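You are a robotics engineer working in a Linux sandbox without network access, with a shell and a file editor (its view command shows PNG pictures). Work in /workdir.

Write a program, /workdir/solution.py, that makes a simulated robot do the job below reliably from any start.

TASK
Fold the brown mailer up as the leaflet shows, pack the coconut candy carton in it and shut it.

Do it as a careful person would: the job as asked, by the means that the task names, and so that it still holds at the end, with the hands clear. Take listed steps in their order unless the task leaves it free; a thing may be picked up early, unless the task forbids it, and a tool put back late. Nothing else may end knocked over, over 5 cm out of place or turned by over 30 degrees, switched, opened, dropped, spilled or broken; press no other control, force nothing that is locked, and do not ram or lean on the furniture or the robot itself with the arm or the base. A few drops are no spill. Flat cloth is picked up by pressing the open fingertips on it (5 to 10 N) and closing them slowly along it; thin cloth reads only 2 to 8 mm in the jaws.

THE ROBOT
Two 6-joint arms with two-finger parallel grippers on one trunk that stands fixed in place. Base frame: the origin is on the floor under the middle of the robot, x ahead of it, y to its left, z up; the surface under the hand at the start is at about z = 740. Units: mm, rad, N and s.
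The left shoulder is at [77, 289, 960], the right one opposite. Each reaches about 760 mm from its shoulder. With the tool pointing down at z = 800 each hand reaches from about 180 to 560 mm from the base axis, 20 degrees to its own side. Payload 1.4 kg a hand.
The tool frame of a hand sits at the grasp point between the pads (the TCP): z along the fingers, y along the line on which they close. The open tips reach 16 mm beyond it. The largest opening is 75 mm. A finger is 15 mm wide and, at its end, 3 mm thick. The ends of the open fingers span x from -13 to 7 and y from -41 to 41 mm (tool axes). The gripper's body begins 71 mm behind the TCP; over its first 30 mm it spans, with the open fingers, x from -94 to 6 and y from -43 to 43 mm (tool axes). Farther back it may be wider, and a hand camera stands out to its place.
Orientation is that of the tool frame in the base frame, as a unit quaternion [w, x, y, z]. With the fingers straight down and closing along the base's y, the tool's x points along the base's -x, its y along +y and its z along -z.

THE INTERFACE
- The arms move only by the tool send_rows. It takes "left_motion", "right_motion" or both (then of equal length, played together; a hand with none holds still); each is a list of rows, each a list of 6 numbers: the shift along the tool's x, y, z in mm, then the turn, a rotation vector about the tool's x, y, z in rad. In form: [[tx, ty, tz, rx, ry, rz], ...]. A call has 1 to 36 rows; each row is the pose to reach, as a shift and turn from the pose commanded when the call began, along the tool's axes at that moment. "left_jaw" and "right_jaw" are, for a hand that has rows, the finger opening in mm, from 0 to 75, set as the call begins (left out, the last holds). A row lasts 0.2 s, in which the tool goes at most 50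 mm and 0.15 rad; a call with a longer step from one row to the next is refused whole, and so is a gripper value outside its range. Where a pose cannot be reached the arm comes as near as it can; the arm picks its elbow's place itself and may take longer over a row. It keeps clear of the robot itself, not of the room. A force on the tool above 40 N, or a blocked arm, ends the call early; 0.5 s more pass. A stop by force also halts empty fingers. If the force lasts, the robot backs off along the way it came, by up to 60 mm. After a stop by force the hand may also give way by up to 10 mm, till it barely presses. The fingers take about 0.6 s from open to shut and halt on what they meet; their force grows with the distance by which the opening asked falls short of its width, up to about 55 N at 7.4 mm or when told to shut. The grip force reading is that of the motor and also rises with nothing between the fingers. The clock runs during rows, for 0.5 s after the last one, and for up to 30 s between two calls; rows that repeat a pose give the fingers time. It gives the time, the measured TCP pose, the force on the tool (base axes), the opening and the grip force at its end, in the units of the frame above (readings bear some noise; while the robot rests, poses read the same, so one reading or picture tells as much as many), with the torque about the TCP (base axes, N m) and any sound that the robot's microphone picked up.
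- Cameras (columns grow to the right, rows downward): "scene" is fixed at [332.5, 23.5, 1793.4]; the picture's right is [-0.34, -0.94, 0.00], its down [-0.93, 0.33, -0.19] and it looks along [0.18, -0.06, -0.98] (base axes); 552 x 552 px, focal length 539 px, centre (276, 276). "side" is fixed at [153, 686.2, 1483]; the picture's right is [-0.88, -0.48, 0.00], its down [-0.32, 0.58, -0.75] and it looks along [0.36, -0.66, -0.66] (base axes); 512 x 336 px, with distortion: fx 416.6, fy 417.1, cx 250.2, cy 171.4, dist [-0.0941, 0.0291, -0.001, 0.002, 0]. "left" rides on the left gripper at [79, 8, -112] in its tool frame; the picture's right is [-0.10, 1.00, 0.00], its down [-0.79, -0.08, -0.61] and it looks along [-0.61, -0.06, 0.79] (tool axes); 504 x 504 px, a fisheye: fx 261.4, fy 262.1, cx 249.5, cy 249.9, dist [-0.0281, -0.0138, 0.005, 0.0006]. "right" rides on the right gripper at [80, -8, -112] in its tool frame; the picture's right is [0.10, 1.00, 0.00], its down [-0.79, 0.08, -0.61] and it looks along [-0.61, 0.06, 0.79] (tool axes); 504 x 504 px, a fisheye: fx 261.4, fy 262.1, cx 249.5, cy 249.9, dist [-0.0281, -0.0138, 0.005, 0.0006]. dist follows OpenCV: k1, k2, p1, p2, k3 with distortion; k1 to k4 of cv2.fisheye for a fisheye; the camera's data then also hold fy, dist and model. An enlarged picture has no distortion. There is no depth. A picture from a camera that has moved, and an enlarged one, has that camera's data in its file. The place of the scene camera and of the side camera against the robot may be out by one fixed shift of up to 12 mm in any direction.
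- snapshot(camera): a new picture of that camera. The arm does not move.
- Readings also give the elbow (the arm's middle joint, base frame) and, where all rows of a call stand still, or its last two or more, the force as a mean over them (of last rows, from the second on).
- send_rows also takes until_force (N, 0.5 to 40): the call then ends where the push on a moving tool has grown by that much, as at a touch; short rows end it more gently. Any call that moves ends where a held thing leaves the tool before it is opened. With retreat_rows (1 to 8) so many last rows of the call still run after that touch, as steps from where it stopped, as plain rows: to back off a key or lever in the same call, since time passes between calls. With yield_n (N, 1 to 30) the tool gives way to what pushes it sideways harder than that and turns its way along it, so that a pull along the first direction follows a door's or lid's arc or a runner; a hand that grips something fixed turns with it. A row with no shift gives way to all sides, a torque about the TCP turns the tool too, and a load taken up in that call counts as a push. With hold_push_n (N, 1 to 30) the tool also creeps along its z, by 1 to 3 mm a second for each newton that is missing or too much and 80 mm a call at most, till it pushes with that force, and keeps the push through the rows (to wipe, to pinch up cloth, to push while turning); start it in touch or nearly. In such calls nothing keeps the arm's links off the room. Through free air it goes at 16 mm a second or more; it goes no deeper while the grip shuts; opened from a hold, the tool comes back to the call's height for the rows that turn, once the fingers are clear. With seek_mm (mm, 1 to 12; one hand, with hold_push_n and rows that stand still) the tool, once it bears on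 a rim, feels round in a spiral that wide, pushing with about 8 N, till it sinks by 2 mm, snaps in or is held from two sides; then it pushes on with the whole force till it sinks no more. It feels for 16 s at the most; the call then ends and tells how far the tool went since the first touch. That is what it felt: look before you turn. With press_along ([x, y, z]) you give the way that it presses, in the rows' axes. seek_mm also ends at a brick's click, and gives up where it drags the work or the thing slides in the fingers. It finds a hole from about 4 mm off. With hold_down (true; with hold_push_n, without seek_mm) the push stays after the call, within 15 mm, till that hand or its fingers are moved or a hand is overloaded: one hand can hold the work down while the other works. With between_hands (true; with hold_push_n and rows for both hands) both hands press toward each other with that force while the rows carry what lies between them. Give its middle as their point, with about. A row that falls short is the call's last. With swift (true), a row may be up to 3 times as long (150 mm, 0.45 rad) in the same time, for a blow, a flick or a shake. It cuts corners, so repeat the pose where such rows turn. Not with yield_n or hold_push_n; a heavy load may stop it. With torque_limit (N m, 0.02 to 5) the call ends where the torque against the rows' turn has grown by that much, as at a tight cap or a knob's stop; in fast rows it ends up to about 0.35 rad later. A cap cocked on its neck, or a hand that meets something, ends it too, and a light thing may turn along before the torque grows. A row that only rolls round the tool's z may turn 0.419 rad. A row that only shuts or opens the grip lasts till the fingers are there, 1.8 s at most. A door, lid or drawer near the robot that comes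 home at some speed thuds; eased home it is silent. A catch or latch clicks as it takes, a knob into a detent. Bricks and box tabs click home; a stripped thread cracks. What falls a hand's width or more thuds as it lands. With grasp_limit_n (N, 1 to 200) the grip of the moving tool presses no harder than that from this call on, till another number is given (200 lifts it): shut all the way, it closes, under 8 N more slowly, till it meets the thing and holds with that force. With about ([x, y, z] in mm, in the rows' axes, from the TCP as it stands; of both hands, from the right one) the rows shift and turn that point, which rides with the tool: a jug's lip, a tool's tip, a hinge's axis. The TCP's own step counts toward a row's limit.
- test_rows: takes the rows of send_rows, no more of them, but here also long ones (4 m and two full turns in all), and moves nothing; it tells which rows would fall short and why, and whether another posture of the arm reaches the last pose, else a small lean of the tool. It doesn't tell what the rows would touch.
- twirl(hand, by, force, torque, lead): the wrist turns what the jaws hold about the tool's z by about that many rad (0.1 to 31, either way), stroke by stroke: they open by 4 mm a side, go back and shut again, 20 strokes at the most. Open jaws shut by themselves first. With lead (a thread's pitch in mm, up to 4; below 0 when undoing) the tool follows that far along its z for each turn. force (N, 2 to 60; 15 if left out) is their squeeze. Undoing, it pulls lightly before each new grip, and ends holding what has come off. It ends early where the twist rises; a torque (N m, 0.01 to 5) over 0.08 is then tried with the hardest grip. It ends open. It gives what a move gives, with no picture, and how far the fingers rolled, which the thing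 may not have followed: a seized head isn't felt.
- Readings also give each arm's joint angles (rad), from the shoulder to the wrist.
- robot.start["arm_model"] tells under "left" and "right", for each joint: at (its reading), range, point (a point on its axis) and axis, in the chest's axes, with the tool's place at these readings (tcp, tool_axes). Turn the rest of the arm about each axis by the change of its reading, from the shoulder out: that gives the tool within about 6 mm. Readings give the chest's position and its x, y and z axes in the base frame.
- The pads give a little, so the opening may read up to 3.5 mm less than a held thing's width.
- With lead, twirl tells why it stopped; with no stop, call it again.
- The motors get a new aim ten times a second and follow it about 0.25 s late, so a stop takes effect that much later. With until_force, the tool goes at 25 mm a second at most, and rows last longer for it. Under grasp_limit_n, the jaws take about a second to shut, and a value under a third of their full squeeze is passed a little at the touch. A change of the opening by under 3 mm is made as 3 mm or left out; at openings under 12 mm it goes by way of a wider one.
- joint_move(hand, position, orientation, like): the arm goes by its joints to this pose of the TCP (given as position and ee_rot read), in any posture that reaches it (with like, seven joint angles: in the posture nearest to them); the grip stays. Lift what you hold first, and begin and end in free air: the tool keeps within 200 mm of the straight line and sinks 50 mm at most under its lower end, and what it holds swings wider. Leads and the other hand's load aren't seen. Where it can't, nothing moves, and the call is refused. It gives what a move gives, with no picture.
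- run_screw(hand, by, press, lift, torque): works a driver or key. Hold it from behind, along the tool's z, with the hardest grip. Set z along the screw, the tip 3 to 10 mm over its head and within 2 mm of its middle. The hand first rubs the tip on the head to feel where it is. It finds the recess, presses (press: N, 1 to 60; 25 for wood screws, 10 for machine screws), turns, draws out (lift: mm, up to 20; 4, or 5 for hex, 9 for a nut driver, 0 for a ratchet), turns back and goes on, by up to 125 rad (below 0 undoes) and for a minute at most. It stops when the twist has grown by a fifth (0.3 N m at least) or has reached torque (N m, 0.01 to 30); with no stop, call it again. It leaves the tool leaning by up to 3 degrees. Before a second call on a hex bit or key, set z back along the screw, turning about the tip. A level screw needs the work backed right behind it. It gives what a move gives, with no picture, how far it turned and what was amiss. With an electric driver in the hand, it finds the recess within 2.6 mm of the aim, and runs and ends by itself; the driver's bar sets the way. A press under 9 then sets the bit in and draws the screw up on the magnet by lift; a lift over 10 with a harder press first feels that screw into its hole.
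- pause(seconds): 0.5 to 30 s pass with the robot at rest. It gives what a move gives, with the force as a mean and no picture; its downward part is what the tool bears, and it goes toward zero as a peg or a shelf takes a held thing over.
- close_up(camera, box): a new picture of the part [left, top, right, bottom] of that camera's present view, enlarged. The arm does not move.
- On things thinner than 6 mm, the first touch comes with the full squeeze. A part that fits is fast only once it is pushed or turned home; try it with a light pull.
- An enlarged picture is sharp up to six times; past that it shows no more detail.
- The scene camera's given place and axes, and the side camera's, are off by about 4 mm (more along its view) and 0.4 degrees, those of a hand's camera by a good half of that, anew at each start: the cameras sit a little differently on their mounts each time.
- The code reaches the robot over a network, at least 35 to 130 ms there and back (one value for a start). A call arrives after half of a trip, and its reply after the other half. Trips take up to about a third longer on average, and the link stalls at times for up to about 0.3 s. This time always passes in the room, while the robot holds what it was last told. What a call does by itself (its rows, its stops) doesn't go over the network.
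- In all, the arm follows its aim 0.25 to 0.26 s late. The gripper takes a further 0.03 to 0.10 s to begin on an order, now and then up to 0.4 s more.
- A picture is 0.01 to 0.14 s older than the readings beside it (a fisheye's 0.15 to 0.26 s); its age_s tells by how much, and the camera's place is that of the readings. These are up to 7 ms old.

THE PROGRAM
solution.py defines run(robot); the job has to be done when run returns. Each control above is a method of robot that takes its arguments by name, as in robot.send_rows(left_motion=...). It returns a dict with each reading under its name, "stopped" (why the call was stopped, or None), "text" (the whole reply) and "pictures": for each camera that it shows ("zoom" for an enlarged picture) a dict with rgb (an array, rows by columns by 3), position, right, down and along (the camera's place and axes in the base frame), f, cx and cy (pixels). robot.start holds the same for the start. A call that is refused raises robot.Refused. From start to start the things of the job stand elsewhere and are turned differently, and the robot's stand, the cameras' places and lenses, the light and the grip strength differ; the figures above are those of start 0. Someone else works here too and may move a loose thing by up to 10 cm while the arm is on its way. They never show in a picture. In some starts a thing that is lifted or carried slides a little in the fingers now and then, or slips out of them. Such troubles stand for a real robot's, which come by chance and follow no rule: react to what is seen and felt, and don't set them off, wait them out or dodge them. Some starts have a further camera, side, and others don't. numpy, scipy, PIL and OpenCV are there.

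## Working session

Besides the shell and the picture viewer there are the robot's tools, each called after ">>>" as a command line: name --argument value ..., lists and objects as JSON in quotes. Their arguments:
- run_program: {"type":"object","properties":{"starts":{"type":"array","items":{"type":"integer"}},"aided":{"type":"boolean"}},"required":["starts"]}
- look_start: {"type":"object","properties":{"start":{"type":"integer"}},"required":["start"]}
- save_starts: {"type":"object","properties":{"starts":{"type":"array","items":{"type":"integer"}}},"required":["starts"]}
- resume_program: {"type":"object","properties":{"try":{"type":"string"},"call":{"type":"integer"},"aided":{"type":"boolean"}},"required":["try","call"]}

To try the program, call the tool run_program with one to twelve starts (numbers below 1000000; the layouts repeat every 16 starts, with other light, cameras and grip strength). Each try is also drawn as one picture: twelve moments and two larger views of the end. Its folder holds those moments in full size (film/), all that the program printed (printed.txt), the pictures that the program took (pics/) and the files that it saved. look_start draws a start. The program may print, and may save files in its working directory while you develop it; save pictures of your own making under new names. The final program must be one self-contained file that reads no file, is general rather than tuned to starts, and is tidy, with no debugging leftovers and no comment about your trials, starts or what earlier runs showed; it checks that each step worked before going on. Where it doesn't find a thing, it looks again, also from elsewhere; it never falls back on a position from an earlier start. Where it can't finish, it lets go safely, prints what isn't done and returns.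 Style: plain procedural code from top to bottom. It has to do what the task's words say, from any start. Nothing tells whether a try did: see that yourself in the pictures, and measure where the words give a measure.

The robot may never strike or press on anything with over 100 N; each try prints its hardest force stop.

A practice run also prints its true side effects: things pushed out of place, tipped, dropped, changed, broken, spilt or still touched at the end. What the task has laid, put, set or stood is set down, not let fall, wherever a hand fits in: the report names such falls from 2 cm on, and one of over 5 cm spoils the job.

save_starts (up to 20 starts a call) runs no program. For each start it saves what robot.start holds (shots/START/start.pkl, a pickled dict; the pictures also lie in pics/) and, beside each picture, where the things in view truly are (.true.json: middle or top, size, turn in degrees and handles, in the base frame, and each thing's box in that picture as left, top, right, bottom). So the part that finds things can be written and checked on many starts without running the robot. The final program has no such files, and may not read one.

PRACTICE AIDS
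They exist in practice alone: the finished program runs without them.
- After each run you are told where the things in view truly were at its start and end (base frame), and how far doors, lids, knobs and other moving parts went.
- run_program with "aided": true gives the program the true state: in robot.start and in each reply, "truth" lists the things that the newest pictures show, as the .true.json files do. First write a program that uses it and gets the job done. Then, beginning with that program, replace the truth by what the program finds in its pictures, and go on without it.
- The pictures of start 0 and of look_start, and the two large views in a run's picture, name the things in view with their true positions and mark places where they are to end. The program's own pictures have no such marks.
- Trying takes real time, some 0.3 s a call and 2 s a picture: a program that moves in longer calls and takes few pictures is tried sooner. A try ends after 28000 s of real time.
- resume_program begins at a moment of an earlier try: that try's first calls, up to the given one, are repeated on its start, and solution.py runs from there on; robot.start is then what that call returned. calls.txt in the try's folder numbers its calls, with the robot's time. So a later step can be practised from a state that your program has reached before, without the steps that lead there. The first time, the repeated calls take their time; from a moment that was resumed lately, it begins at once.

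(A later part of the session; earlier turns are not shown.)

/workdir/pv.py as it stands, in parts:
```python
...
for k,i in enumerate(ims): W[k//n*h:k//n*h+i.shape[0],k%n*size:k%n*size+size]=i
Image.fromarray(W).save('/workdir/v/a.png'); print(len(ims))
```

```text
truly, parts that move: brown mailer left front ear turns from 90 (shut) to 0 (open) degrees: -0 at the start, -22.5 to 158.3 on the way, 89.5 at the end; brown mailer front wall turns from 90 (shut) to 0 (open) degrees: 0 at the start, 0 to 144.5 on the way, 89.4 at the end; brown mailer left outer wall turns from 90 (shut) to 0 (open) degrees: -0 at the start, -0.7 to 90.5 on the way, 89.5 at the end; brown mailer left wall top turns from 90 (shut) to 0 (open) degrees: 0 at the start, 0 to 98.7 on the way, 93.6 at the end; brown mailer left inner wall turns from 90 (shut) to 0 (open) degrees: 0 at the start, 0 to 102.1 on the way, 85.7 at the end; brown mailer right front ear turns from 90 (shut) to 0 (open) degrees: -0 at the start, -22.5 to 162.1 on the way, 89.5 at the end; brown mailer left back ear turns from 90 (shut) to 0 (open) degrees: 0 at the start, -22.2 to 147.3 on the way, 89.5 at the end; brown mailer back wall turns from 90 (shut) to 0 (open) degrees: -0 at the start, -0.4 to 144.3 on the way, 90.8 at the end
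done: the mailer is folded, packed and shut

start 325: the program ran to its end; ended at 1056 s after 690 calls; force stops 0; side effects: none; picture: runs/070_start325/film.png
truly, at the start (base frame, mm): brown mailer middle [438.0, 118.0, 741.0], turned -105.0 degrees; coconut candy carton middle [505.0, -218.0, 756.0], turned -159.0 degrees; brown mailer inside top [442.0, 117.0, 743.0], turned -105.0 degrees; brown mailer front wall middle [353.0, 140.0, 741.0], turned to 0.0 degrees (shut 90.0, open 0.0); brown mailer left front ear middle [384.0, 252.0, 741.0], turned to -0.0 degrees (shut 90.0, open 0.0); brown mailer right front ear middle [325.0, 28.0, 741.0], turned to -0.0 degrees (shut 90.0, open 0.0); brown mailer left outer wall middle [469.0, 237.0, 741.0], turned to -0.0 degrees (shut 90.0, open 0.0); brown mailer right outer wall middle [407.0, 0.0, 741.0], turned to -0.0 degrees (shut 90.0, open 0.0); brown mailer left wall top middle [477.0, 268.0, 741.0], turned to 0.0 degrees (shut 90.0, open 0.0); brown mailer right wall top middle [399.0, -32.0, 741.0], turned to 0.0 degrees (shut 90.0, open 0.0); brown mailer left inner wall middle [485.0, 299.0, 741.0], turned to 0.0 degrees (shut 90.0, open 0.0); brown mailer back wall middle [524.0, 96.0, 741.0], turned to -0.0 degrees (shut 90.0, open 0.0); brown mailer right inner wall middle [391.0, -62.0, 741.0], turned to 0.0 degrees (shut 90.0, open 0.0); brown mailer left back ear middle [551.0, 209.0, 741.0], turned to 0.0 degrees (shut 90.0, open 0.0); brown mailer right back ear middle [493.0, -16.0, 741.0], turned to 0.0 degrees (shut 90.0, open 0.0); cross pin middle [611.0, -454.0, 754.0], turned -90.0 degrees
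truly, at the end (base frame, mm): brown mailer middle [437.0, -29.0, 741.0], turned -89.0 degrees; coconut candy carton middle [435.0, -31.0, 759.0], turned -88.0 degrees; brown mailer inside top [441.0, -29.0, 743.0], turned -89.0 degrees; brown mailer right wall top middle [439.0, -119.0, 799.0], turned to 94.3 degrees (shut 90.0, open 0.0); brown mailer right front ear middle [406.0, -120.0, 769.0], turned to 89.5 degrees (shut 90.0, open 0.0); brown mailer right outer wall middle [439.0, -123.0, 771.0], turned to 89.5 degrees (shut 90.0, open 0.0); brown mailer right inner wall middle [439.0, -116.0, 770.0], turned to 85.0 degrees (shut 90.0, open 0.0); brown mailer right lid wing middle [439.0, -108.0, 776.0], turned to 99.0 degrees (shut 90.0, open 0.0); cross pin middle [611.0, -382.0, 754.0], turned -90.0 degrees; cross pin middle [611.0, -418.0, 754.0], turned -90.0 degrees; cross pin middle [611.0, -346.0, 754.0], turned -90.0 degrees; cross pin middle [611.0, -454.0, 754.0], turned -90.0 degrees; brown mailer right back ear middle [472.0, -119.0, 769.0], turned to 89.5 degrees (shut 90.0, open 0.0); pin rest middle [610.0, -400.0, 749.0], turned -90.0 degrees; brown mailer left wall top middle [435.0, 61.0, 799.0], turned to 91.0 degrees (shut 90.0, open 0.0); brown mailer left front ear middle [402.0, 60.0, 769.0], turned to 89.5 degrees (shut 90.0, open 0.0)
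truly, parts that move: brown mailer front wall turns from 90 (shut) to 0 (open) degrees: 0 at the start, 0 to 147 on the way, 89.3 at the end; brown mailer left front ear turns from 90 (shut) to 0 (open) degrees: -0 at the start, -28 to 158.7 on the way, 89.5 at the end; brown mailer right front ear turns from 90 (shut) to 0 (open) degrees: -0 at the start, -28 to 160.6 on the way, 89.5 at the end; brown mailer left outer wall turns from 90 (shut) to 0 (open) degrees: -0 at the start, -0.6 to 90.5 on the way, 89.5 at the end; brown mailer right outer wall turns from 90 (shut) to 0 (open) degrees: -0 at the start, -0 to 90.5 on the way, 89.5 at the end; brown mailer left wall top turns from 90 (shut) to 0 (open) degrees: 0 at the start, 0 to 98.4 on the way, 91 at the end; brown mailer right wall top turns from 90 (shut) to 0 (open) degrees: 0 at the start, -0.1 to 98.6 on the way, 94.3 at the end; brown mailer left inner wall turns from 90 (shut) to 0 (open) degrees: 0 at the start, 0 to 99.7 on the way, 88.3 at the end
done: the mailer is folded, packed and shut

start 329: the program ran to its end; ended at 1029 s after 669 calls; force stops 0; side effects: none; picture: runs/070_start329/film.png
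truly, at the start (base frame, mm): brown mailer middle [439.0, 176.0, 741.0], turned -51.0 degrees; coconut candy carton middle [478.0, -54.0, 756.0], turned 17.0 degrees; brown mailer inside top [442.0, 178.0, 743.0], turned -51.0 degrees; brown mailer left wall top middle [341.0, 296.0, 741.0], turned to 0.0 degrees (shut 90.0, open 0.0); brown mailer left front ear middle [298.0, 211.0, 741.0], turned to -0.0 degrees (shut 90.0, open 0.0); brown mailer left inner wall middle [321.0, 320.0, 741.0], turned to 0.0 degrees (shut 90.0, open 0.0); brown mailer left outer wall middle [361.0, 271.0, 741.0], turned to -0.0 degrees (shut 90.0, open 0.0); cross pin middle [561.0, -354.0, 754.0], turned -90.0 degrees; cross pin middle [561.0, -318.0, 754.0], turned -90.0 degrees; brown mailer left back ear middle [433.0, 320.0, 741.0], turned to 0.0 degrees (shut 90.0, open 0.0); cross pin middle [561.0, -282.0, 754.0], turned -90.0 degrees; pin rest middle [560.0, -300.0, 749.0], turned -90.0 degrees; brown mailer front wall middle [371.0, 120.0, 741.0], turned to 0.0 degrees (shut 90.0, open 0.0); cross pin middle [561.0, -246.0, 754.0], turned -90.0 degrees; press spindle middle [665.0, -345.0, 788.0], turned 0.0 degrees; brown mailer back wall middle [507.0, 231.0, 741.0], turned to -0.0 degrees (shut 90.0, open 0.0)
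truly, at the end (base frame, mm): brown mailer middle [442.0, -32.0, 741.0], turned -89.0 degrees; coconut candy carton middle [438.0, -33.0, 759.0], turned 91.0 degrees; brown mailer inside top [446.0, -32.0, 743.0], turned -89.0 degrees; cross pin middle [561.0, -354.0, 754.0], turned -90.0 degrees; cross pin middle [561.0, -318.0, 754.0], turned -90.0 degrees; cross pin middle [561.0, -282.0, 754.0], turned -90.0 degrees; brown mailer right wall top middle [444.0, -122.0, 799.0], turned to 93.1 degrees (shut 90.0, open 0.0); brown mailer right front ear middle [411.0, -123.0, 769.0], turned to 89.5 degrees (shut 90.0, open 0.0); brown mailer right outer wall middle [444.0, -126.0, 771.0], turned to 89.5 degrees (shut 90.0, open 0.0); cross pin middle [561.0, -246.0, 754.0], turned -90.0 degrees; pin rest middle [560.0, -300.0, 749.0], turned -90.0 degrees; brown mailer right inner wall middle [444.0, -119.0, 771.0], turned to 86.1 degrees (shut 90.0, open 0.0); brown mailer right lid wing middle [444.0, -111.0, 776.0], turned to 99.0 degrees (shut 90.0, open 0.0); brown mailer right back ear middle [476.0, -122.0, 769.0], turned to 89.5 degrees (shut 90.0, open 0.0); brown mailer left wall top middle [440.0, 58.0, 799.0], turned to 93.6 degrees (shut 90.0, open 0.0); brown mailer left front ear middle [407.0, 57.0, 769.0], turned to 89.5 degrees (shut 90.0, open 0.0)
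truly, parts that move: brown mailer left wall top turns from 90 (shut) to 0 (open) degrees: 0 at the start, 0 to 99.6 on the way, 93.6 at the end; brown mailer left front ear turns from 90 (shut) to 0 (open) degrees: -0 at the start, -27 to 155.9 on the way, 89.5 at the end; brown mailer left inner wall turns from 90 (shut) to 0 (open) degrees: 0 at the start, 0 to 98.6 on the way, 85.7 at the end; brown mailer left outer wall turns from 90 (shut) to 0 (open) degrees: -0 at the start, -0 to 90.5 on the way, 89.5 at the end; brown mailer left back ear turns from 90 (shut) to 0 (open) degrees: 0 at the start, -20.7 to 152.2 on the way, 89.5 at the end; brown mailer front wall turns from 90 (shut) to 0 (open) degrees: 0 at the start, 0 to 146.1 on the way, 89.4 at the end; brown mailer back wall turns from 90 (shut) to 0 (open) degrees: -0 at the start, -0.3 to 143.8 on the way, 90.8 at the end; brown mailer left lid wing turns from 90 (shut) to 0 (open) degrees: 0 at the start, -0.7 to 172 on the way, 99.2 at the end
done: the mailer is folded, packed and shut

start 333: the program ran to its end; ended at 1093 s after 706 calls; force stops 0; side effects: none; picture: runs/070_start333/film.png
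truly, at the start (base frame, mm): brown mailer middle [409.0, -20.0, 741.0], turned -125.0 degrees; coconut candy carton middle [400.0, -361.0, 756.0], turned -125.0 degrees; brown mailer inside top [412.0, -23.0, 743.0], turned -125.0 degrees; brown mailer front wall middle [337.0, 30.0, 741.0], turned to 0.0 degrees (shut 90.0, open 0.0); brown mailer right front ear middle [271.0, -65.0, 741.0], turned to -0.0 degrees (shut 90.0, open 0.0); brown mailer left front ear middle [405.0, 125.0, 741.0], turned to -0.0 degrees (shut 90.0, open 0.0); brown mailer right outer wall middle [338.0, -120.0, 741.0], turned to -0.0 degrees (shut 90.0, open 0.0); brown mailer left outer wall middle [479.0, 80.0, 741.0], turned to -0.0 degrees (shut 90.0, open 0.0); brown mailer right wall top middle [319.0, -147.0, 741.0], turned to 0.0 degrees (shut 90.0, open 0.0); brown mailer right inner wall middle [301.0, -173.0, 741.0], turned to 0.0 degrees (shut 90.0, open 0.0); brown mailer left wall top middle [498.0, 106.0, 741.0], turned to 0.0 degrees (shut 90.0, open 0.0); brown mailer right back ear middle [412.0, -165.0, 741.0], turned to 0.0 degrees (shut 90.0, open 0.0); brown mailer back wall middle [481.0, -71.0, 741.0], turned to -0.0 degrees (shut 90.0, open 0.0); brown mailer left inner wall middle [516.0, 132.0, 741.0], turned to 0.0 degrees (shut 90.0, open 0.0); brown mailer right lid wing middle [492.0, -206.0, 741.0], turned to 0.0 degrees (shut 90.0, open 0.0); brown mailer left back ear middle [546.0, 24.0, 741.0], turned to 0.0 degrees (shut 90.0, open 0.0)
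truly, at the end (base frame, mm): brown mailer middle [444.0, -37.0, 741.0], turned -90.0 degrees; coconut candy carton middle [440.0, -40.0, 759.0], turned -90.0 degrees; brown mailer inside top [448.0, -37.0, 743.0], turned -90.0 degrees; cross pin middle [561.0, -396.0, 754.0], turned -90.0 degrees; cross pin middle [561.0, -432.0, 754.0], turned -90.0 degrees; cross pin middle [561.0, -468.0, 754.0], turned -90.0 degrees; cross pin middle [561.0, -504.0, 754.0], turned -90.0 degrees; brown mailer right wall top middle [445.0, -127.0, 799.0], turned to 90.7 degrees (shut 90.0, open 0.0); brown mailer right front ear middle [411.0, -127.0, 769.0], turned to 89.5 degrees (shut 90.0, open 0.0); pin rest middle [560.0, -450.0, 749.0], turned -90.0 degrees; brown mailer right outer wall middle [445.0, -131.0, 771.0], turned to 89.5 degrees (shut 90.0, open 0.0); brown mailer right inner wall middle [445.0, -124.0, 771.0], turned to 88.6 degrees (shut 90.0, open 0.0); brown mailer right lid wing middle [445.0, -115.0, 776.0], turned to 100.1 degrees (shut 90.0, open 0.0); brown mailer right back ear middle [477.0, -127.0, 769.0], turned to 89.5 degrees (shut 90.0, open 0.0); brown mailer left wall top middle [444.0, 53.0, 799.0], turned to 93.4 degrees (shut 90.0, open 0.0); brown mailer left front ear middle [411.0, 53.0, 769.0], turned to 89.5 degrees (shut 90.0, open 0.0)
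truly, parts that move: brown mailer front wall turns from 90 (shut) to 0 (open) degrees: 0 at the start, 0 to 144.6 on the way, 89.4 at the end; brown mailer right front ear turns from 90 (shut) to 0 (open) degrees: -0 at the start, -22.7 to 160.1 on the way, 89.5 at the end; brown mailer left front ear turns from 90 (shut) to 0 (open) degrees: -0 at the start, -22.7 to 157.3 on the way, 89.5 at the end; brown mailer right outer wall turns from 90 (shut) to 0 (open) degrees: -0 at the start, -0 to 90.6 on the way, 89.5 at the end; brown mailer left outer wall turns from 90 (shut) to 0 (open) degrees: -0 at the start, -0 to 90.5 on the way, 89.5 at the end; brown mailer right wall top turns from 90 (shut) to 0 (open) degrees: 0 at the start, -0.1 to 97.9 on the way, 90.7 at the end; brown mailer right inner wall turns from 90 (shut) to 0 (open) degrees: 0 at the start, 0 to 100.3 on the way, 88.6 at the end; brown mailer left wall top turns from 90 (shut) to 0 (open) degrees: 0 at the start, 0 to 98.5 on the way, 93.4 at the end
done: the mailer is folded, packed and shut

start 335: the program ran to its end; ended at 1028 s after 690 calls; force stops 0; side effects: none; picture: runs/070_start335/film.png
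truly, at the start (base frame, mm): brown mailer middle [438.0, 109.0, 741.0], turned -49.0 degrees; coconut candy carton middle [363.0, -82.0, 756.0], turned -100.0 degrees; brown mailer inside top [441.0, 111.0, 743.0], turned -49.0 degrees; brown mailer left back ear middle [428.0, 253.0, 741.0], turned to 0.0 degrees (shut 90.0, open 0.0); brown mailer left wall top middle [337.0, 226.0, 741.0], turned to 0.0 degrees (shut 90.0, open 0.0); brown mailer left inner wall middle [316.0, 250.0, 741.0], turned to 0.0 degrees (shut 90.0, open 0.0); brown mailer left outer wall middle [358.0, 202.0, 741.0], turned to -0.0 degrees (shut 90.0, open 0.0); brown mailer left lid wing middle [504.0, 302.0, 741.0], turned to 0.0 degrees (shut 90.0, open 0.0); brown mailer left front ear middle [297.0, 140.0, 741.0], turned to -0.0 degrees (shut 90.0, open 0.0); brown mailer back wall middle [505.0, 166.0, 741.0], turned to -0.0 degrees (shut 90.0, open 0.0); brown mailer lid middle [570.0, 223.0, 741.0], turned to -0.0 degrees (shut 90.0, open 0.0); brown mailer front wall middle [371.0, 52.0, 741.0], turned to 0.0 degrees (shut 90.0, open 0.0); brown mailer right front ear middle [448.0, -36.0, 741.0], turned to -0.0 degrees (shut 90.0, open 0.0); brown mailer tuck flap middle [633.0, 277.0, 741.0], turned to -0.0 degrees (shut 90.0, open 0.0); brown mailer right back ear middle [579.0, 77.0, 741.0], turned to 0.0 degrees (shut 90.0, open 0.0); brown mailer right lid wing middle [639.0, 145.0, 741.0], turned to 0.0 degrees (shut 90.0, open 0.0)
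truly, at the end (base frame, mm): brown mailer middle [450.0, -27.0, 741.0], turned -88.0 degrees; coconut candy carton middle [454.0, -26.0, 759.0], turned -89.0 degrees; cross pin middle [511.0, -354.0, 754.0], turned -90.0 degrees; cross pin middle [511.0, -318.0, 754.0], turned -90.0 degrees; cross pin middle [511.0, -282.0, 754.0], turned -90.0 degrees; pin rest middle [510.0, -300.0, 749.0], turned -90.0 degrees; cross pin middle [511.0, -246.0, 754.0], turned -90.0 degrees; brown mailer right wall top middle [453.0, -117.0, 799.0], turned to 91.0 degrees (shut 90.0, open 0.0); brown mailer right front ear middle [420.0, -118.0, 770.0], turned to 89.5 degrees (shut 90.0, open 0.0); press spindle middle [615.0, -345.0, 788.0], turned 0.0 degrees; brown mailer right outer wall middle [453.0, -121.0, 771.0], turned to 89.5 degrees (shut 90.0, open 0.0); brown mailer right inner wall middle [453.0, -113.0, 771.0], turned to 88.3 degrees (shut 90.0, open 0.0); brown mailer right lid wing middle [453.0, -108.0, 776.0], turned to 93.9 degrees (shut 90.0, open 0.0); cross beam middle [615.0, -430.0, 756.0], turned 0.0 degrees; brown mailer right back ear middle [486.0, -116.0, 769.0], turned to 89.5 degrees (shut 90.0, open 0.0); pine upright middle [670.0, -345.0, 831.0], turned -90.0 degrees
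truly, parts that move: brown mailer left back ear turns from 90 (shut) to 0 (open) degrees: 0 at the start, -23.3 to 145.4 on the way, 89.5 at the end; brown mailer left wall top turns from 90 (shut) to 0 (open) degrees: 0 at the start, 0 to 98.6 on the way, 94 at the end; brown mailer left inner wall turns from 90 (shut) to 0 (open) degrees: 0 at the start, 0 to 98.3 on the way, 85.2 at the end; brown mailer left outer wall turns from 90 (shut) to 0 (open) degrees: -0 at the start, -0 to 90.5 on the way, 89.5 at the end; brown mailer left lid wing turns from 90 (shut) to 0 (open) degrees: 0 at the start, 0 to 172 on the way, 99.6 at the end; brown mailer left front ear turns from 90 (shut) to 0 (open) degrees: -0 at the start, -13.9 to 158.8 on the way, 89.5 at the end; brown mailer back wall turns from 90 (shut) to 0 (open) degrees: -0 at the start, -0.2 to 144.7 on the way, 90.8 at the end; brown mailer lid turns from 90 (shut) to 0 (open) degrees: -0 at the start, -36 to 91.5 on the way, 91.5 at the end
done: the mailer is folded, packed and shut

start 342: the program ran to its end; ended at 778 s after 480 calls; force stops 0; side effects: none; picture: runs/070_start342/film.png
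truly, at the start (base frame, mm): brown mailer middle [319.0, 108.0, 741.0], turned -55.0 degrees; coconut candy carton middle [356.0, -225.0, 756.0], turned -119.0 degrees; brown mailer inside top [323.0, 110.0, 743.0], turned -55.0 degrees; brown mailer front wall middle [247.0, 58.0, 741.0], turned to 0.0 degrees (shut 90.0, open 0.0); brown mailer back wall middle [392.0, 158.0, 741.0], turned to -0.0 degrees (shut 90.0, open 0.0); brown mailer left outer wall middle [250.0, 209.0, 741.0], turned to -0.0 degrees (shut 90.0, open 0.0); brown mailer left front ear middle [182.0, 154.0, 741.0], turned to -0.0 degrees (shut 90.0, open 0.0); brown mailer right front ear middle [314.0, -37.0, 741.0], turned to -0.0 degrees (shut 90.0, open 0.0); brown mailer right inner wall middle [425.0, -46.0, 741.0], turned to 0.0 degrees (shut 90.0, open 0.0); brown mailer left back ear middle [325.0, 253.0, 741.0], turned to 0.0 degrees (shut 90.0, open 0.0); brown mailer right outer wall middle [389.0, 7.0, 741.0], turned to -0.0 degrees (shut 90.0, open 0.0); brown mailer left wall top middle [231.0, 235.0, 741.0], turned to 0.0 degrees (shut 90.0, open 0.0); brown mailer right wall top middle [407.0, -19.0, 741.0], turned to 0.0 degrees (shut 90.0, open 0.0); brown mailer right back ear middle [457.0, 62.0, 741.0], turned to 0.0 degrees (shut 90.0, open 0.0); brown mailer left inner wall middle [213.0, 262.0, 741.0], turned to 0.0 degrees (shut 90.0, open 0.0); brown mailer lid middle [463.0, 207.0, 741.0], turned to -0.0 degrees (shut 90.0, open 0.0)
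truly, at the end (base frame, mm): brown mailer middle [432.0, 3.0, 742.0], turned -90.0 degrees; coconut candy carton middle [343.0, -428.0, 756.0], turned -180.0 degrees; brown mailer inside top [436.0, 3.0, 743.0], turned -90.0 degrees; cross pin middle [511.0, -382.0, 754.0], turned -90.0 degrees; cross pin middle [511.0, -418.0, 754.0], turned -90.0 degrees; cross pin middle [511.0, -346.0, 754.0], turned -90.0 degrees; cross pin middle [511.0, -454.0, 754.0], turned -90.0 degrees; pin rest middle [510.0, -400.0, 749.0], turned -90.0 degrees; brown mailer right inner wall middle [431.0, -184.0, 742.0], turned to 0.1 degrees (shut 90.0, open 0.0); brown mailer left inner wall middle [434.0, 190.0, 743.0], turned to 0.0 degrees (shut 90.0, open 0.0); brown mailer left front ear middle [367.0, 119.0, 770.0], turned to -11.9 degrees (shut 90.0, open 0.0); brown mailer right wall top middle [431.0, -152.0, 742.0], turned to -0.1 degrees (shut 90.0, open 0.0); brown mailer left wall top middle [434.0, 158.0, 743.0], turned to -0.0 degrees (shut 90.0, open 0.0); press spindle middle [615.0, -445.0, 788.0], turned 0.0 degrees; brown mailer right front ear middle [397.0, -86.0, 771.0], turned to 91.1 degrees (shut 90.0, open 0.0); brown mailer right outer wall middle [431.0, -120.0, 742.0], turned to 0.3 degrees (shut 90.0, open 0.0)
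truly, parts that move: brown mailer front wall turns from 90 (shut) to 0 (open) degrees: 0 at the start, 0 to 146.8 on the way, 86.7 at the end; brown mailer back wall turns from 90 (shut) to 0 (open) degrees: -0 at the start, -0.3 to 144.8 on the way, 80.9 at the end; brown mailer left outer wall turns from 90 (shut) to 0 (open) degrees: -0 at the start, -0 to 0.3 on the way, 0.2 at the end; brown mailer left front ear turns from 90 (shut) to 0 (open) degrees: -0 at the start, -27.9 to -0 on the way, -11.9 at the end; brown mailer right front ear turns from 90 (shut) to 0 (open) degrees: -0 at the start, -27.9 to 157.9 on the way, 91.1 at the end; brown mailer right inner wall turns from 90 (shut) to 0 (open) degrees: 0 at the start, 0 to 0.2 on the way, 0.1 at the end; brown mailer left back ear turns from 90 (shut) to 0 (open) degrees: 0 at the start, -83.5 to 0 on the way, -46.7 at the end; brown mailer right outer wall turns from 90 (shut) to 0 (open) degrees: -0 at the start, -0 to 0.7 on the way, 0.3 at the end
setback: the left back ear would not stay in
setback: the left back ear would not stay in
setback: the left back ear would not stay in
setback: the left back ear would not stay in
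stopped: the left back ear would not stay in
not done: fold the left ears in, stand the left wall up, stand the right wall up, lock the right wall, lock the left wall, pack the carton, fold the tuck, fold the right wing, fold the left wing, shut the lid

start 346: the program ran to its end; ended at 853 s after 502 calls; force stops 0; side effects: none; picture: runs/070_start346/film.png
truly, at the start (base frame, mm): brown mailer middle [442.0, 178.0, 741.0], turned -78.0 degrees; coconut candy carton middle [654.0, -92.0, 756.0], turned 102.0 degrees; brown mailer inside top [446.0, 179.0, 743.0], turned -78.0 degrees; brown mailer left front ear middle [334.0, 274.0, 741.0], turned to -0.0 degrees (shut 90.0, open 0.0); brown mailer front wall middle [356.0, 160.0, 741.0], turned to 0.0 degrees (shut 90.0, open 0.0); brown mailer left outer wall middle [418.0, 298.0, 741.0], turned to -0.0 degrees (shut 90.0, open 0.0); brown mailer left wall top middle [411.0, 329.0, 741.0], turned to 0.0 degrees (shut 90.0, open 0.0); brown mailer left inner wall middle [405.0, 361.0, 741.0], turned to 0.0 degrees (shut 90.0, open 0.0); cross pin middle [561.0, -304.0, 754.0], turned -90.0 degrees; cross pin middle [561.0, -268.0, 754.0], turned -90.0 degrees; brown mailer left back ear middle [504.0, 309.0, 741.0], turned to 0.0 degrees (shut 90.0, open 0.0); brown mailer right front ear middle [381.0, 47.0, 741.0], turned to -0.0 degrees (shut 90.0, open 0.0); brown mailer back wall middle [529.0, 196.0, 741.0], turned to -0.0 degrees (shut 90.0, open 0.0); cross pin middle [561.0, -232.0, 754.0], turned -90.0 degrees; pin rest middle [560.0, -250.0, 749.0], turned -90.0 degrees; brown mailer right outer wall middle [467.0, 58.0, 741.0], turned to -0.0 degrees (shut 90.0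, open 0.0)
truly, at the end (base frame, mm): brown mailer middle [410.0, 42.0, 742.0], turned -88.0 degrees; coconut candy carton middle [345.0, -432.0, 756.0], turned 0.0 degrees; brown mailer inside top [414.0, 42.0, 743.0], turned -88.0 degrees; brown mailer left inner wall middle [403.0, 229.0, 742.0], turned to -0.0 degrees (shut 90.0, open 0.0); brown mailer left front ear middle [340.0, 155.0, 769.0], turned to -10.3 degrees (shut 90.0, open 0.0); brown mailer left wall top middle [404.0, 197.0, 742.0], turned to -0.0 degrees (shut 90.0, open 0.0); brown mailer left lid wing middle [486.0, 149.0, 856.0], turned to 0.0 degrees (shut 90.0, open 0.0); brown mailer left outer wall middle [406.0, 165.0, 742.0], turned to 0.4 degrees (shut 90.0, open 0.0); cross pin middle [561.0, -306.0, 754.0], turned -89.0 degrees; brown mailer left back ear middle [474.0, 160.0, 768.0], turned to -10.4 degrees (shut 90.0, open 0.0); brown mailer right inner wall middle [418.0, -144.0, 743.0], turned to 0.0 degrees (shut 90.0, open 0.0); cross pin middle [560.0, -270.0, 754.0], turned -89.0 degrees; cross pin middle [559.0, -234.0, 754.0], turned -89.0 degrees; brown mailer right front ear middle [349.0, -76.0, 770.0], turned to -10.3 degrees (shut 90.0, open 0.0); brown mailer right wall top middle [416.0, -113.0, 743.0], turned to -0.0 degrees (shut 90.0, open 0.0); pin rest middle [558.0, -252.0, 749.0], turned -89.0 degrees
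truly, parts that move: brown mailer left front ear turns from 90 (shut) to 0 (open) degrees: -0 at the start, -25.6 to -0 on the way, -10.3 at the end; brown mailer front wall turns from 90 (shut) to 0 (open) degrees: 0 at the start, 0 to 145.6 on the way, 85.8 at the end; brown mailer left outer wall turns from 90 (shut) to 0 (open) degrees: -0 at the start, -0 to 0.4 on the way, 0.4 at the end; brown mailer left wall top turns from 90 (shut) to 0 (open) degrees: 0 at the start, 0 to 0 on the way, -0 at the end; brown mailer left inner wall turns from 90 (shut) to 0 (open) degrees: 0 at the start, 0 to 0 on the way, -0 at the end; brown mailer left back ear turns from 90 (shut) to 0 (open) degrees: 0 at the start, -25.4 to 0.1 on the way, -10.4 at the end; brown mailer right front ear turns from 90 (shut) to 0 (open) degrees: -0 at the start, -25.6 to 0.1 on the way, -10.3 at the end; brown mailer back wall turns from 90 (shut) to 0 (open) degrees: -0 at the start, -0.3 to 145.5 on the way, 79.8 at the end
setback: the carton slipped out of the fingers
setback: the right back ear would not stay in
setback: the right back ear would not stay in
setback: the right back ear would not stay in
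setback: the right back ear would not stay in
stopped: the right back ear would not stay in
not done: fold the right ears in, fold the left ears in, stand the left wall up, stand the right wall up, lock the right wall, lock the left wall, pack the carton, fold the tuck, fold the right wing, fold the left wing, shut the lid

start 348: the program ran to its end; ended at 1157 s after 754 calls; force stops 0; side effects: none; picture: runs/070_start348/film.png
truly, at the start (base frame, mm): brown mailer middle [287.0, 41.0, 741.0], turned -82.0 degrees; coconut candy carton middle [444.0, -179.0, 756.0], turned 9.0 degrees; brown mailer inside top [291.0, 42.0, 743.0], turned -82.0 degrees; brown mailer right inner wall middle [312.0, -143.0, 741.0], turned to 0.0 degrees (shut 90.0, open 0.0); brown mailer right wall top middle [308.0, -112.0, 741.0], turned to 0.0 degrees (shut 90.0, open 0.0); brown mailer left outer wall middle [270.0, 163.0, 741.0], turned to -0.0 degrees (shut 90.0, open 0.0); brown mailer right outer wall middle [303.0, -80.0, 741.0], turned to -0.0 degrees (shut 90.0, open 0.0); brown mailer left back ear middle [357.0, 168.0, 741.0], turned to 0.0 degrees (shut 90.0, open 0.0); brown mailer left wall top middle [266.0, 195.0, 741.0], turned to 0.0 degrees (shut 90.0, open 0.0); brown mailer right front ear middle [217.0, -85.0, 741.0], turned to -0.0 degrees (shut 90.0, open 0.0); brown mailer left inner wall middle [261.0, 226.0, 741.0], turned to 0.0 degrees (shut 90.0, open 0.0); brown mailer back wall middle [374.0, 53.0, 741.0], turned to -0.0 degrees (shut 90.0, open 0.0); brown mailer right back ear middle [388.0, -62.0, 741.0], turned to 0.0 degrees (shut 90.0, open 0.0); brown mailer left front ear middle [185.0, 145.0, 741.0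], turned to -0.0 degrees (shut 90.0, open 0.0); brown mailer left lid wing middle [447.0, 168.0, 741.0], turned to 0.0 degrees (shut 90.0, open 0.0); brown mailer front wall middle [200.0, 30.0, 741.0], turned to -0.0 degrees (shut 90.0, open 0.0)
truly, at the end (base frame, mm): brown mailer middle [440.0, -31.0, 741.0], turned -89.0 degrees; cross pin middle [511.0, -382.0, 754.0], turned -90.0 degrees; cross pin middle [511.0, -418.0, 754.0], turned -90.0 degrees; cross pin middle [511.0, -346.0, 754.0], turned -90.0 degrees; cross pin middle [511.0, -454.0, 754.0], turned -90.0 degrees; pin rest middle [510.0, -400.0, 749.0], turned -90.0 degrees; brown mailer right wall top middle [442.0, -121.0, 799.0], turned to 93.3 degrees (shut 90.0, open 0.0); brown mailer right front ear middle [409.0, -122.0, 769.0], turned to 89.5 degrees (shut 90.0, open 0.0); brown mailer right outer wall middle [442.0, -125.0, 771.0], turned to 89.5 degrees (shut 90.0, open 0.0); brown mailer right inner wall middle [442.0, -118.0, 771.0], turned to 86.0 degrees (shut 90.0, open 0.0); press spindle middle [615.0, -445.0, 788.0], turned 0.0 degrees; brown mailer right lid wing middle [442.0, -110.0, 776.0], turned to 98.9 degrees (shut 90.0, open 0.0); brown mailer right back ear middle [474.0, -121.0, 769.0], turned to 89.5 degrees (shut 90.0, open 0.0); wooden plunger middle [620.0, -355.0, 775.0], turned 0.0 degrees; brown mailer left wall top middle [439.0, 59.0, 799.0], turned to 92.6 degrees (shut 90.0, open 0.0); brown mailer left front ear middle [406.0, 58.0, 769.0], turned to 89.5 degrees (shut 90.0, open 0.0)
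truly, parts that move: brown mailer right inner wall turns from 90 (shut) to 0 (open) degrees: 0 at the start, -1.1 to 99.9 on the way, 86 at the end; brown mailer right wall top turns from 90 (shut) to 0 (open) degrees: 0 at the start, 0 to 94.9 on the way, 93.3 at the end; brown mailer left outer wall turns from 90 (shut) to 0 (open) degrees: -0 at the start, -0 to 90.5 on the way, 89.5 at the end; brown mailer right outer wall turns from 90 (shut) to 0 (open) degrees: -0 at the start, -0 to 90.5 on the way, 89.5 at the end; brown mailer left back ear turns from 90 (shut) to 0 (open) degrees: 0 at the start, -19.6 to 152.3 on the way, 89.5 at the end; brown mailer left wall top turns from 90 (shut) to 0 (open) degrees: 0 at the start, 0 to 98.4 on the way, 92.6 at the end; brown mailer right front ear turns from 90 (shut) to 0 (open) degrees: -0 at the start, -27.9 to 160.7 on the way, 89.5 at the end; brown mailer left inner wall turns from 90 (shut) to 0 (open) degrees: 0 at the start, 0 to 102.7 on the way, 86.7 at the end
setback: the right side wall would not come up
setback: the right side wall would not come up
setback: the right side wall would not come up
done: the mailer is folded, packed and shut
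```

```bash
cd /workdir; cp solution.py final_070.py
cat > pw.py <<'E'
import sys,glob,cv2,numpy as np
from PIL import Image
ims=[]
for spec in sys.argv[3:]:
    run,sl=spec.split('@'); fs=sorted(glob.glob('/workdir/runs/%s/pics/*.png'%run))
    for f in eval('fs[%s]'%sl) if ':' in sl else [f for f in fs if f.split('/')[-1][:3] in sl.split(',')]:
        i=np.array(Image.open(f).convert('RGB')); H,W=i.shape[:2]
        i=i[H//8:7*H//8,W//8:7*W//8] if 'zoom' in f else i[30:350,92:412]
        i=cv2.resize(i,(int(sys.argv[2]),)*2,interpolation=cv2.INTER_AREA); cv2.putText(i,run[-3:]+' '+f.split('/')[-1][:-4],(4,16),0,.55,(255,255,0),2); ims.append(i)
n=int(sys.argv[1]); ims+=[ims[0]*0]*(-len(ims)%n)
Image.fromarray(np.vstack([np.hstack(ims[k:k+n]) for k in range(0,len(ims),n)])).save('/workdir/v/a.png')
E
for r in 342 346; do ls runs/070_start$r/pics | grep png | tail -36 | sed 's/.png//' | tr '\n' ' '; echo; done; python pw.py 4 340 070_start342@-26:-20 070_start346@-26:-20
```

```text
307_right 308_zoom 320_right 321_zoom 331_right 332_zoom 344_right 345_zoom 349_left 350_zoom 365_left 366_zoom 378_left 379_zoom 391_left 392_zoom 403_left 404_zoom 416_left 417_zoom 429_left 430_zoom 441_left 442_zoom 454_left 455_zoom 467_left 468_zoom 479_left 480_zoom 492_left 493_zoom 504_left 505_zoom 516_left 517_zoom 
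319_left 320_zoom 338_left 339_zoom 344_right 345_zoom 353_right 354_zoom 373_right 374_zoom 387_right 388_zoom 400_right 401_zoom 411_right 412_zoom 424_right 425_zoom 437_right 438_zoom 449_right 450_zoom 462_right 463_zoom 474_right 475_zoom 487_right 488_zoom 499_right 500_zoom 512_right 513_zoom 524_right 525_zoom 537_right 538_zoom 
```

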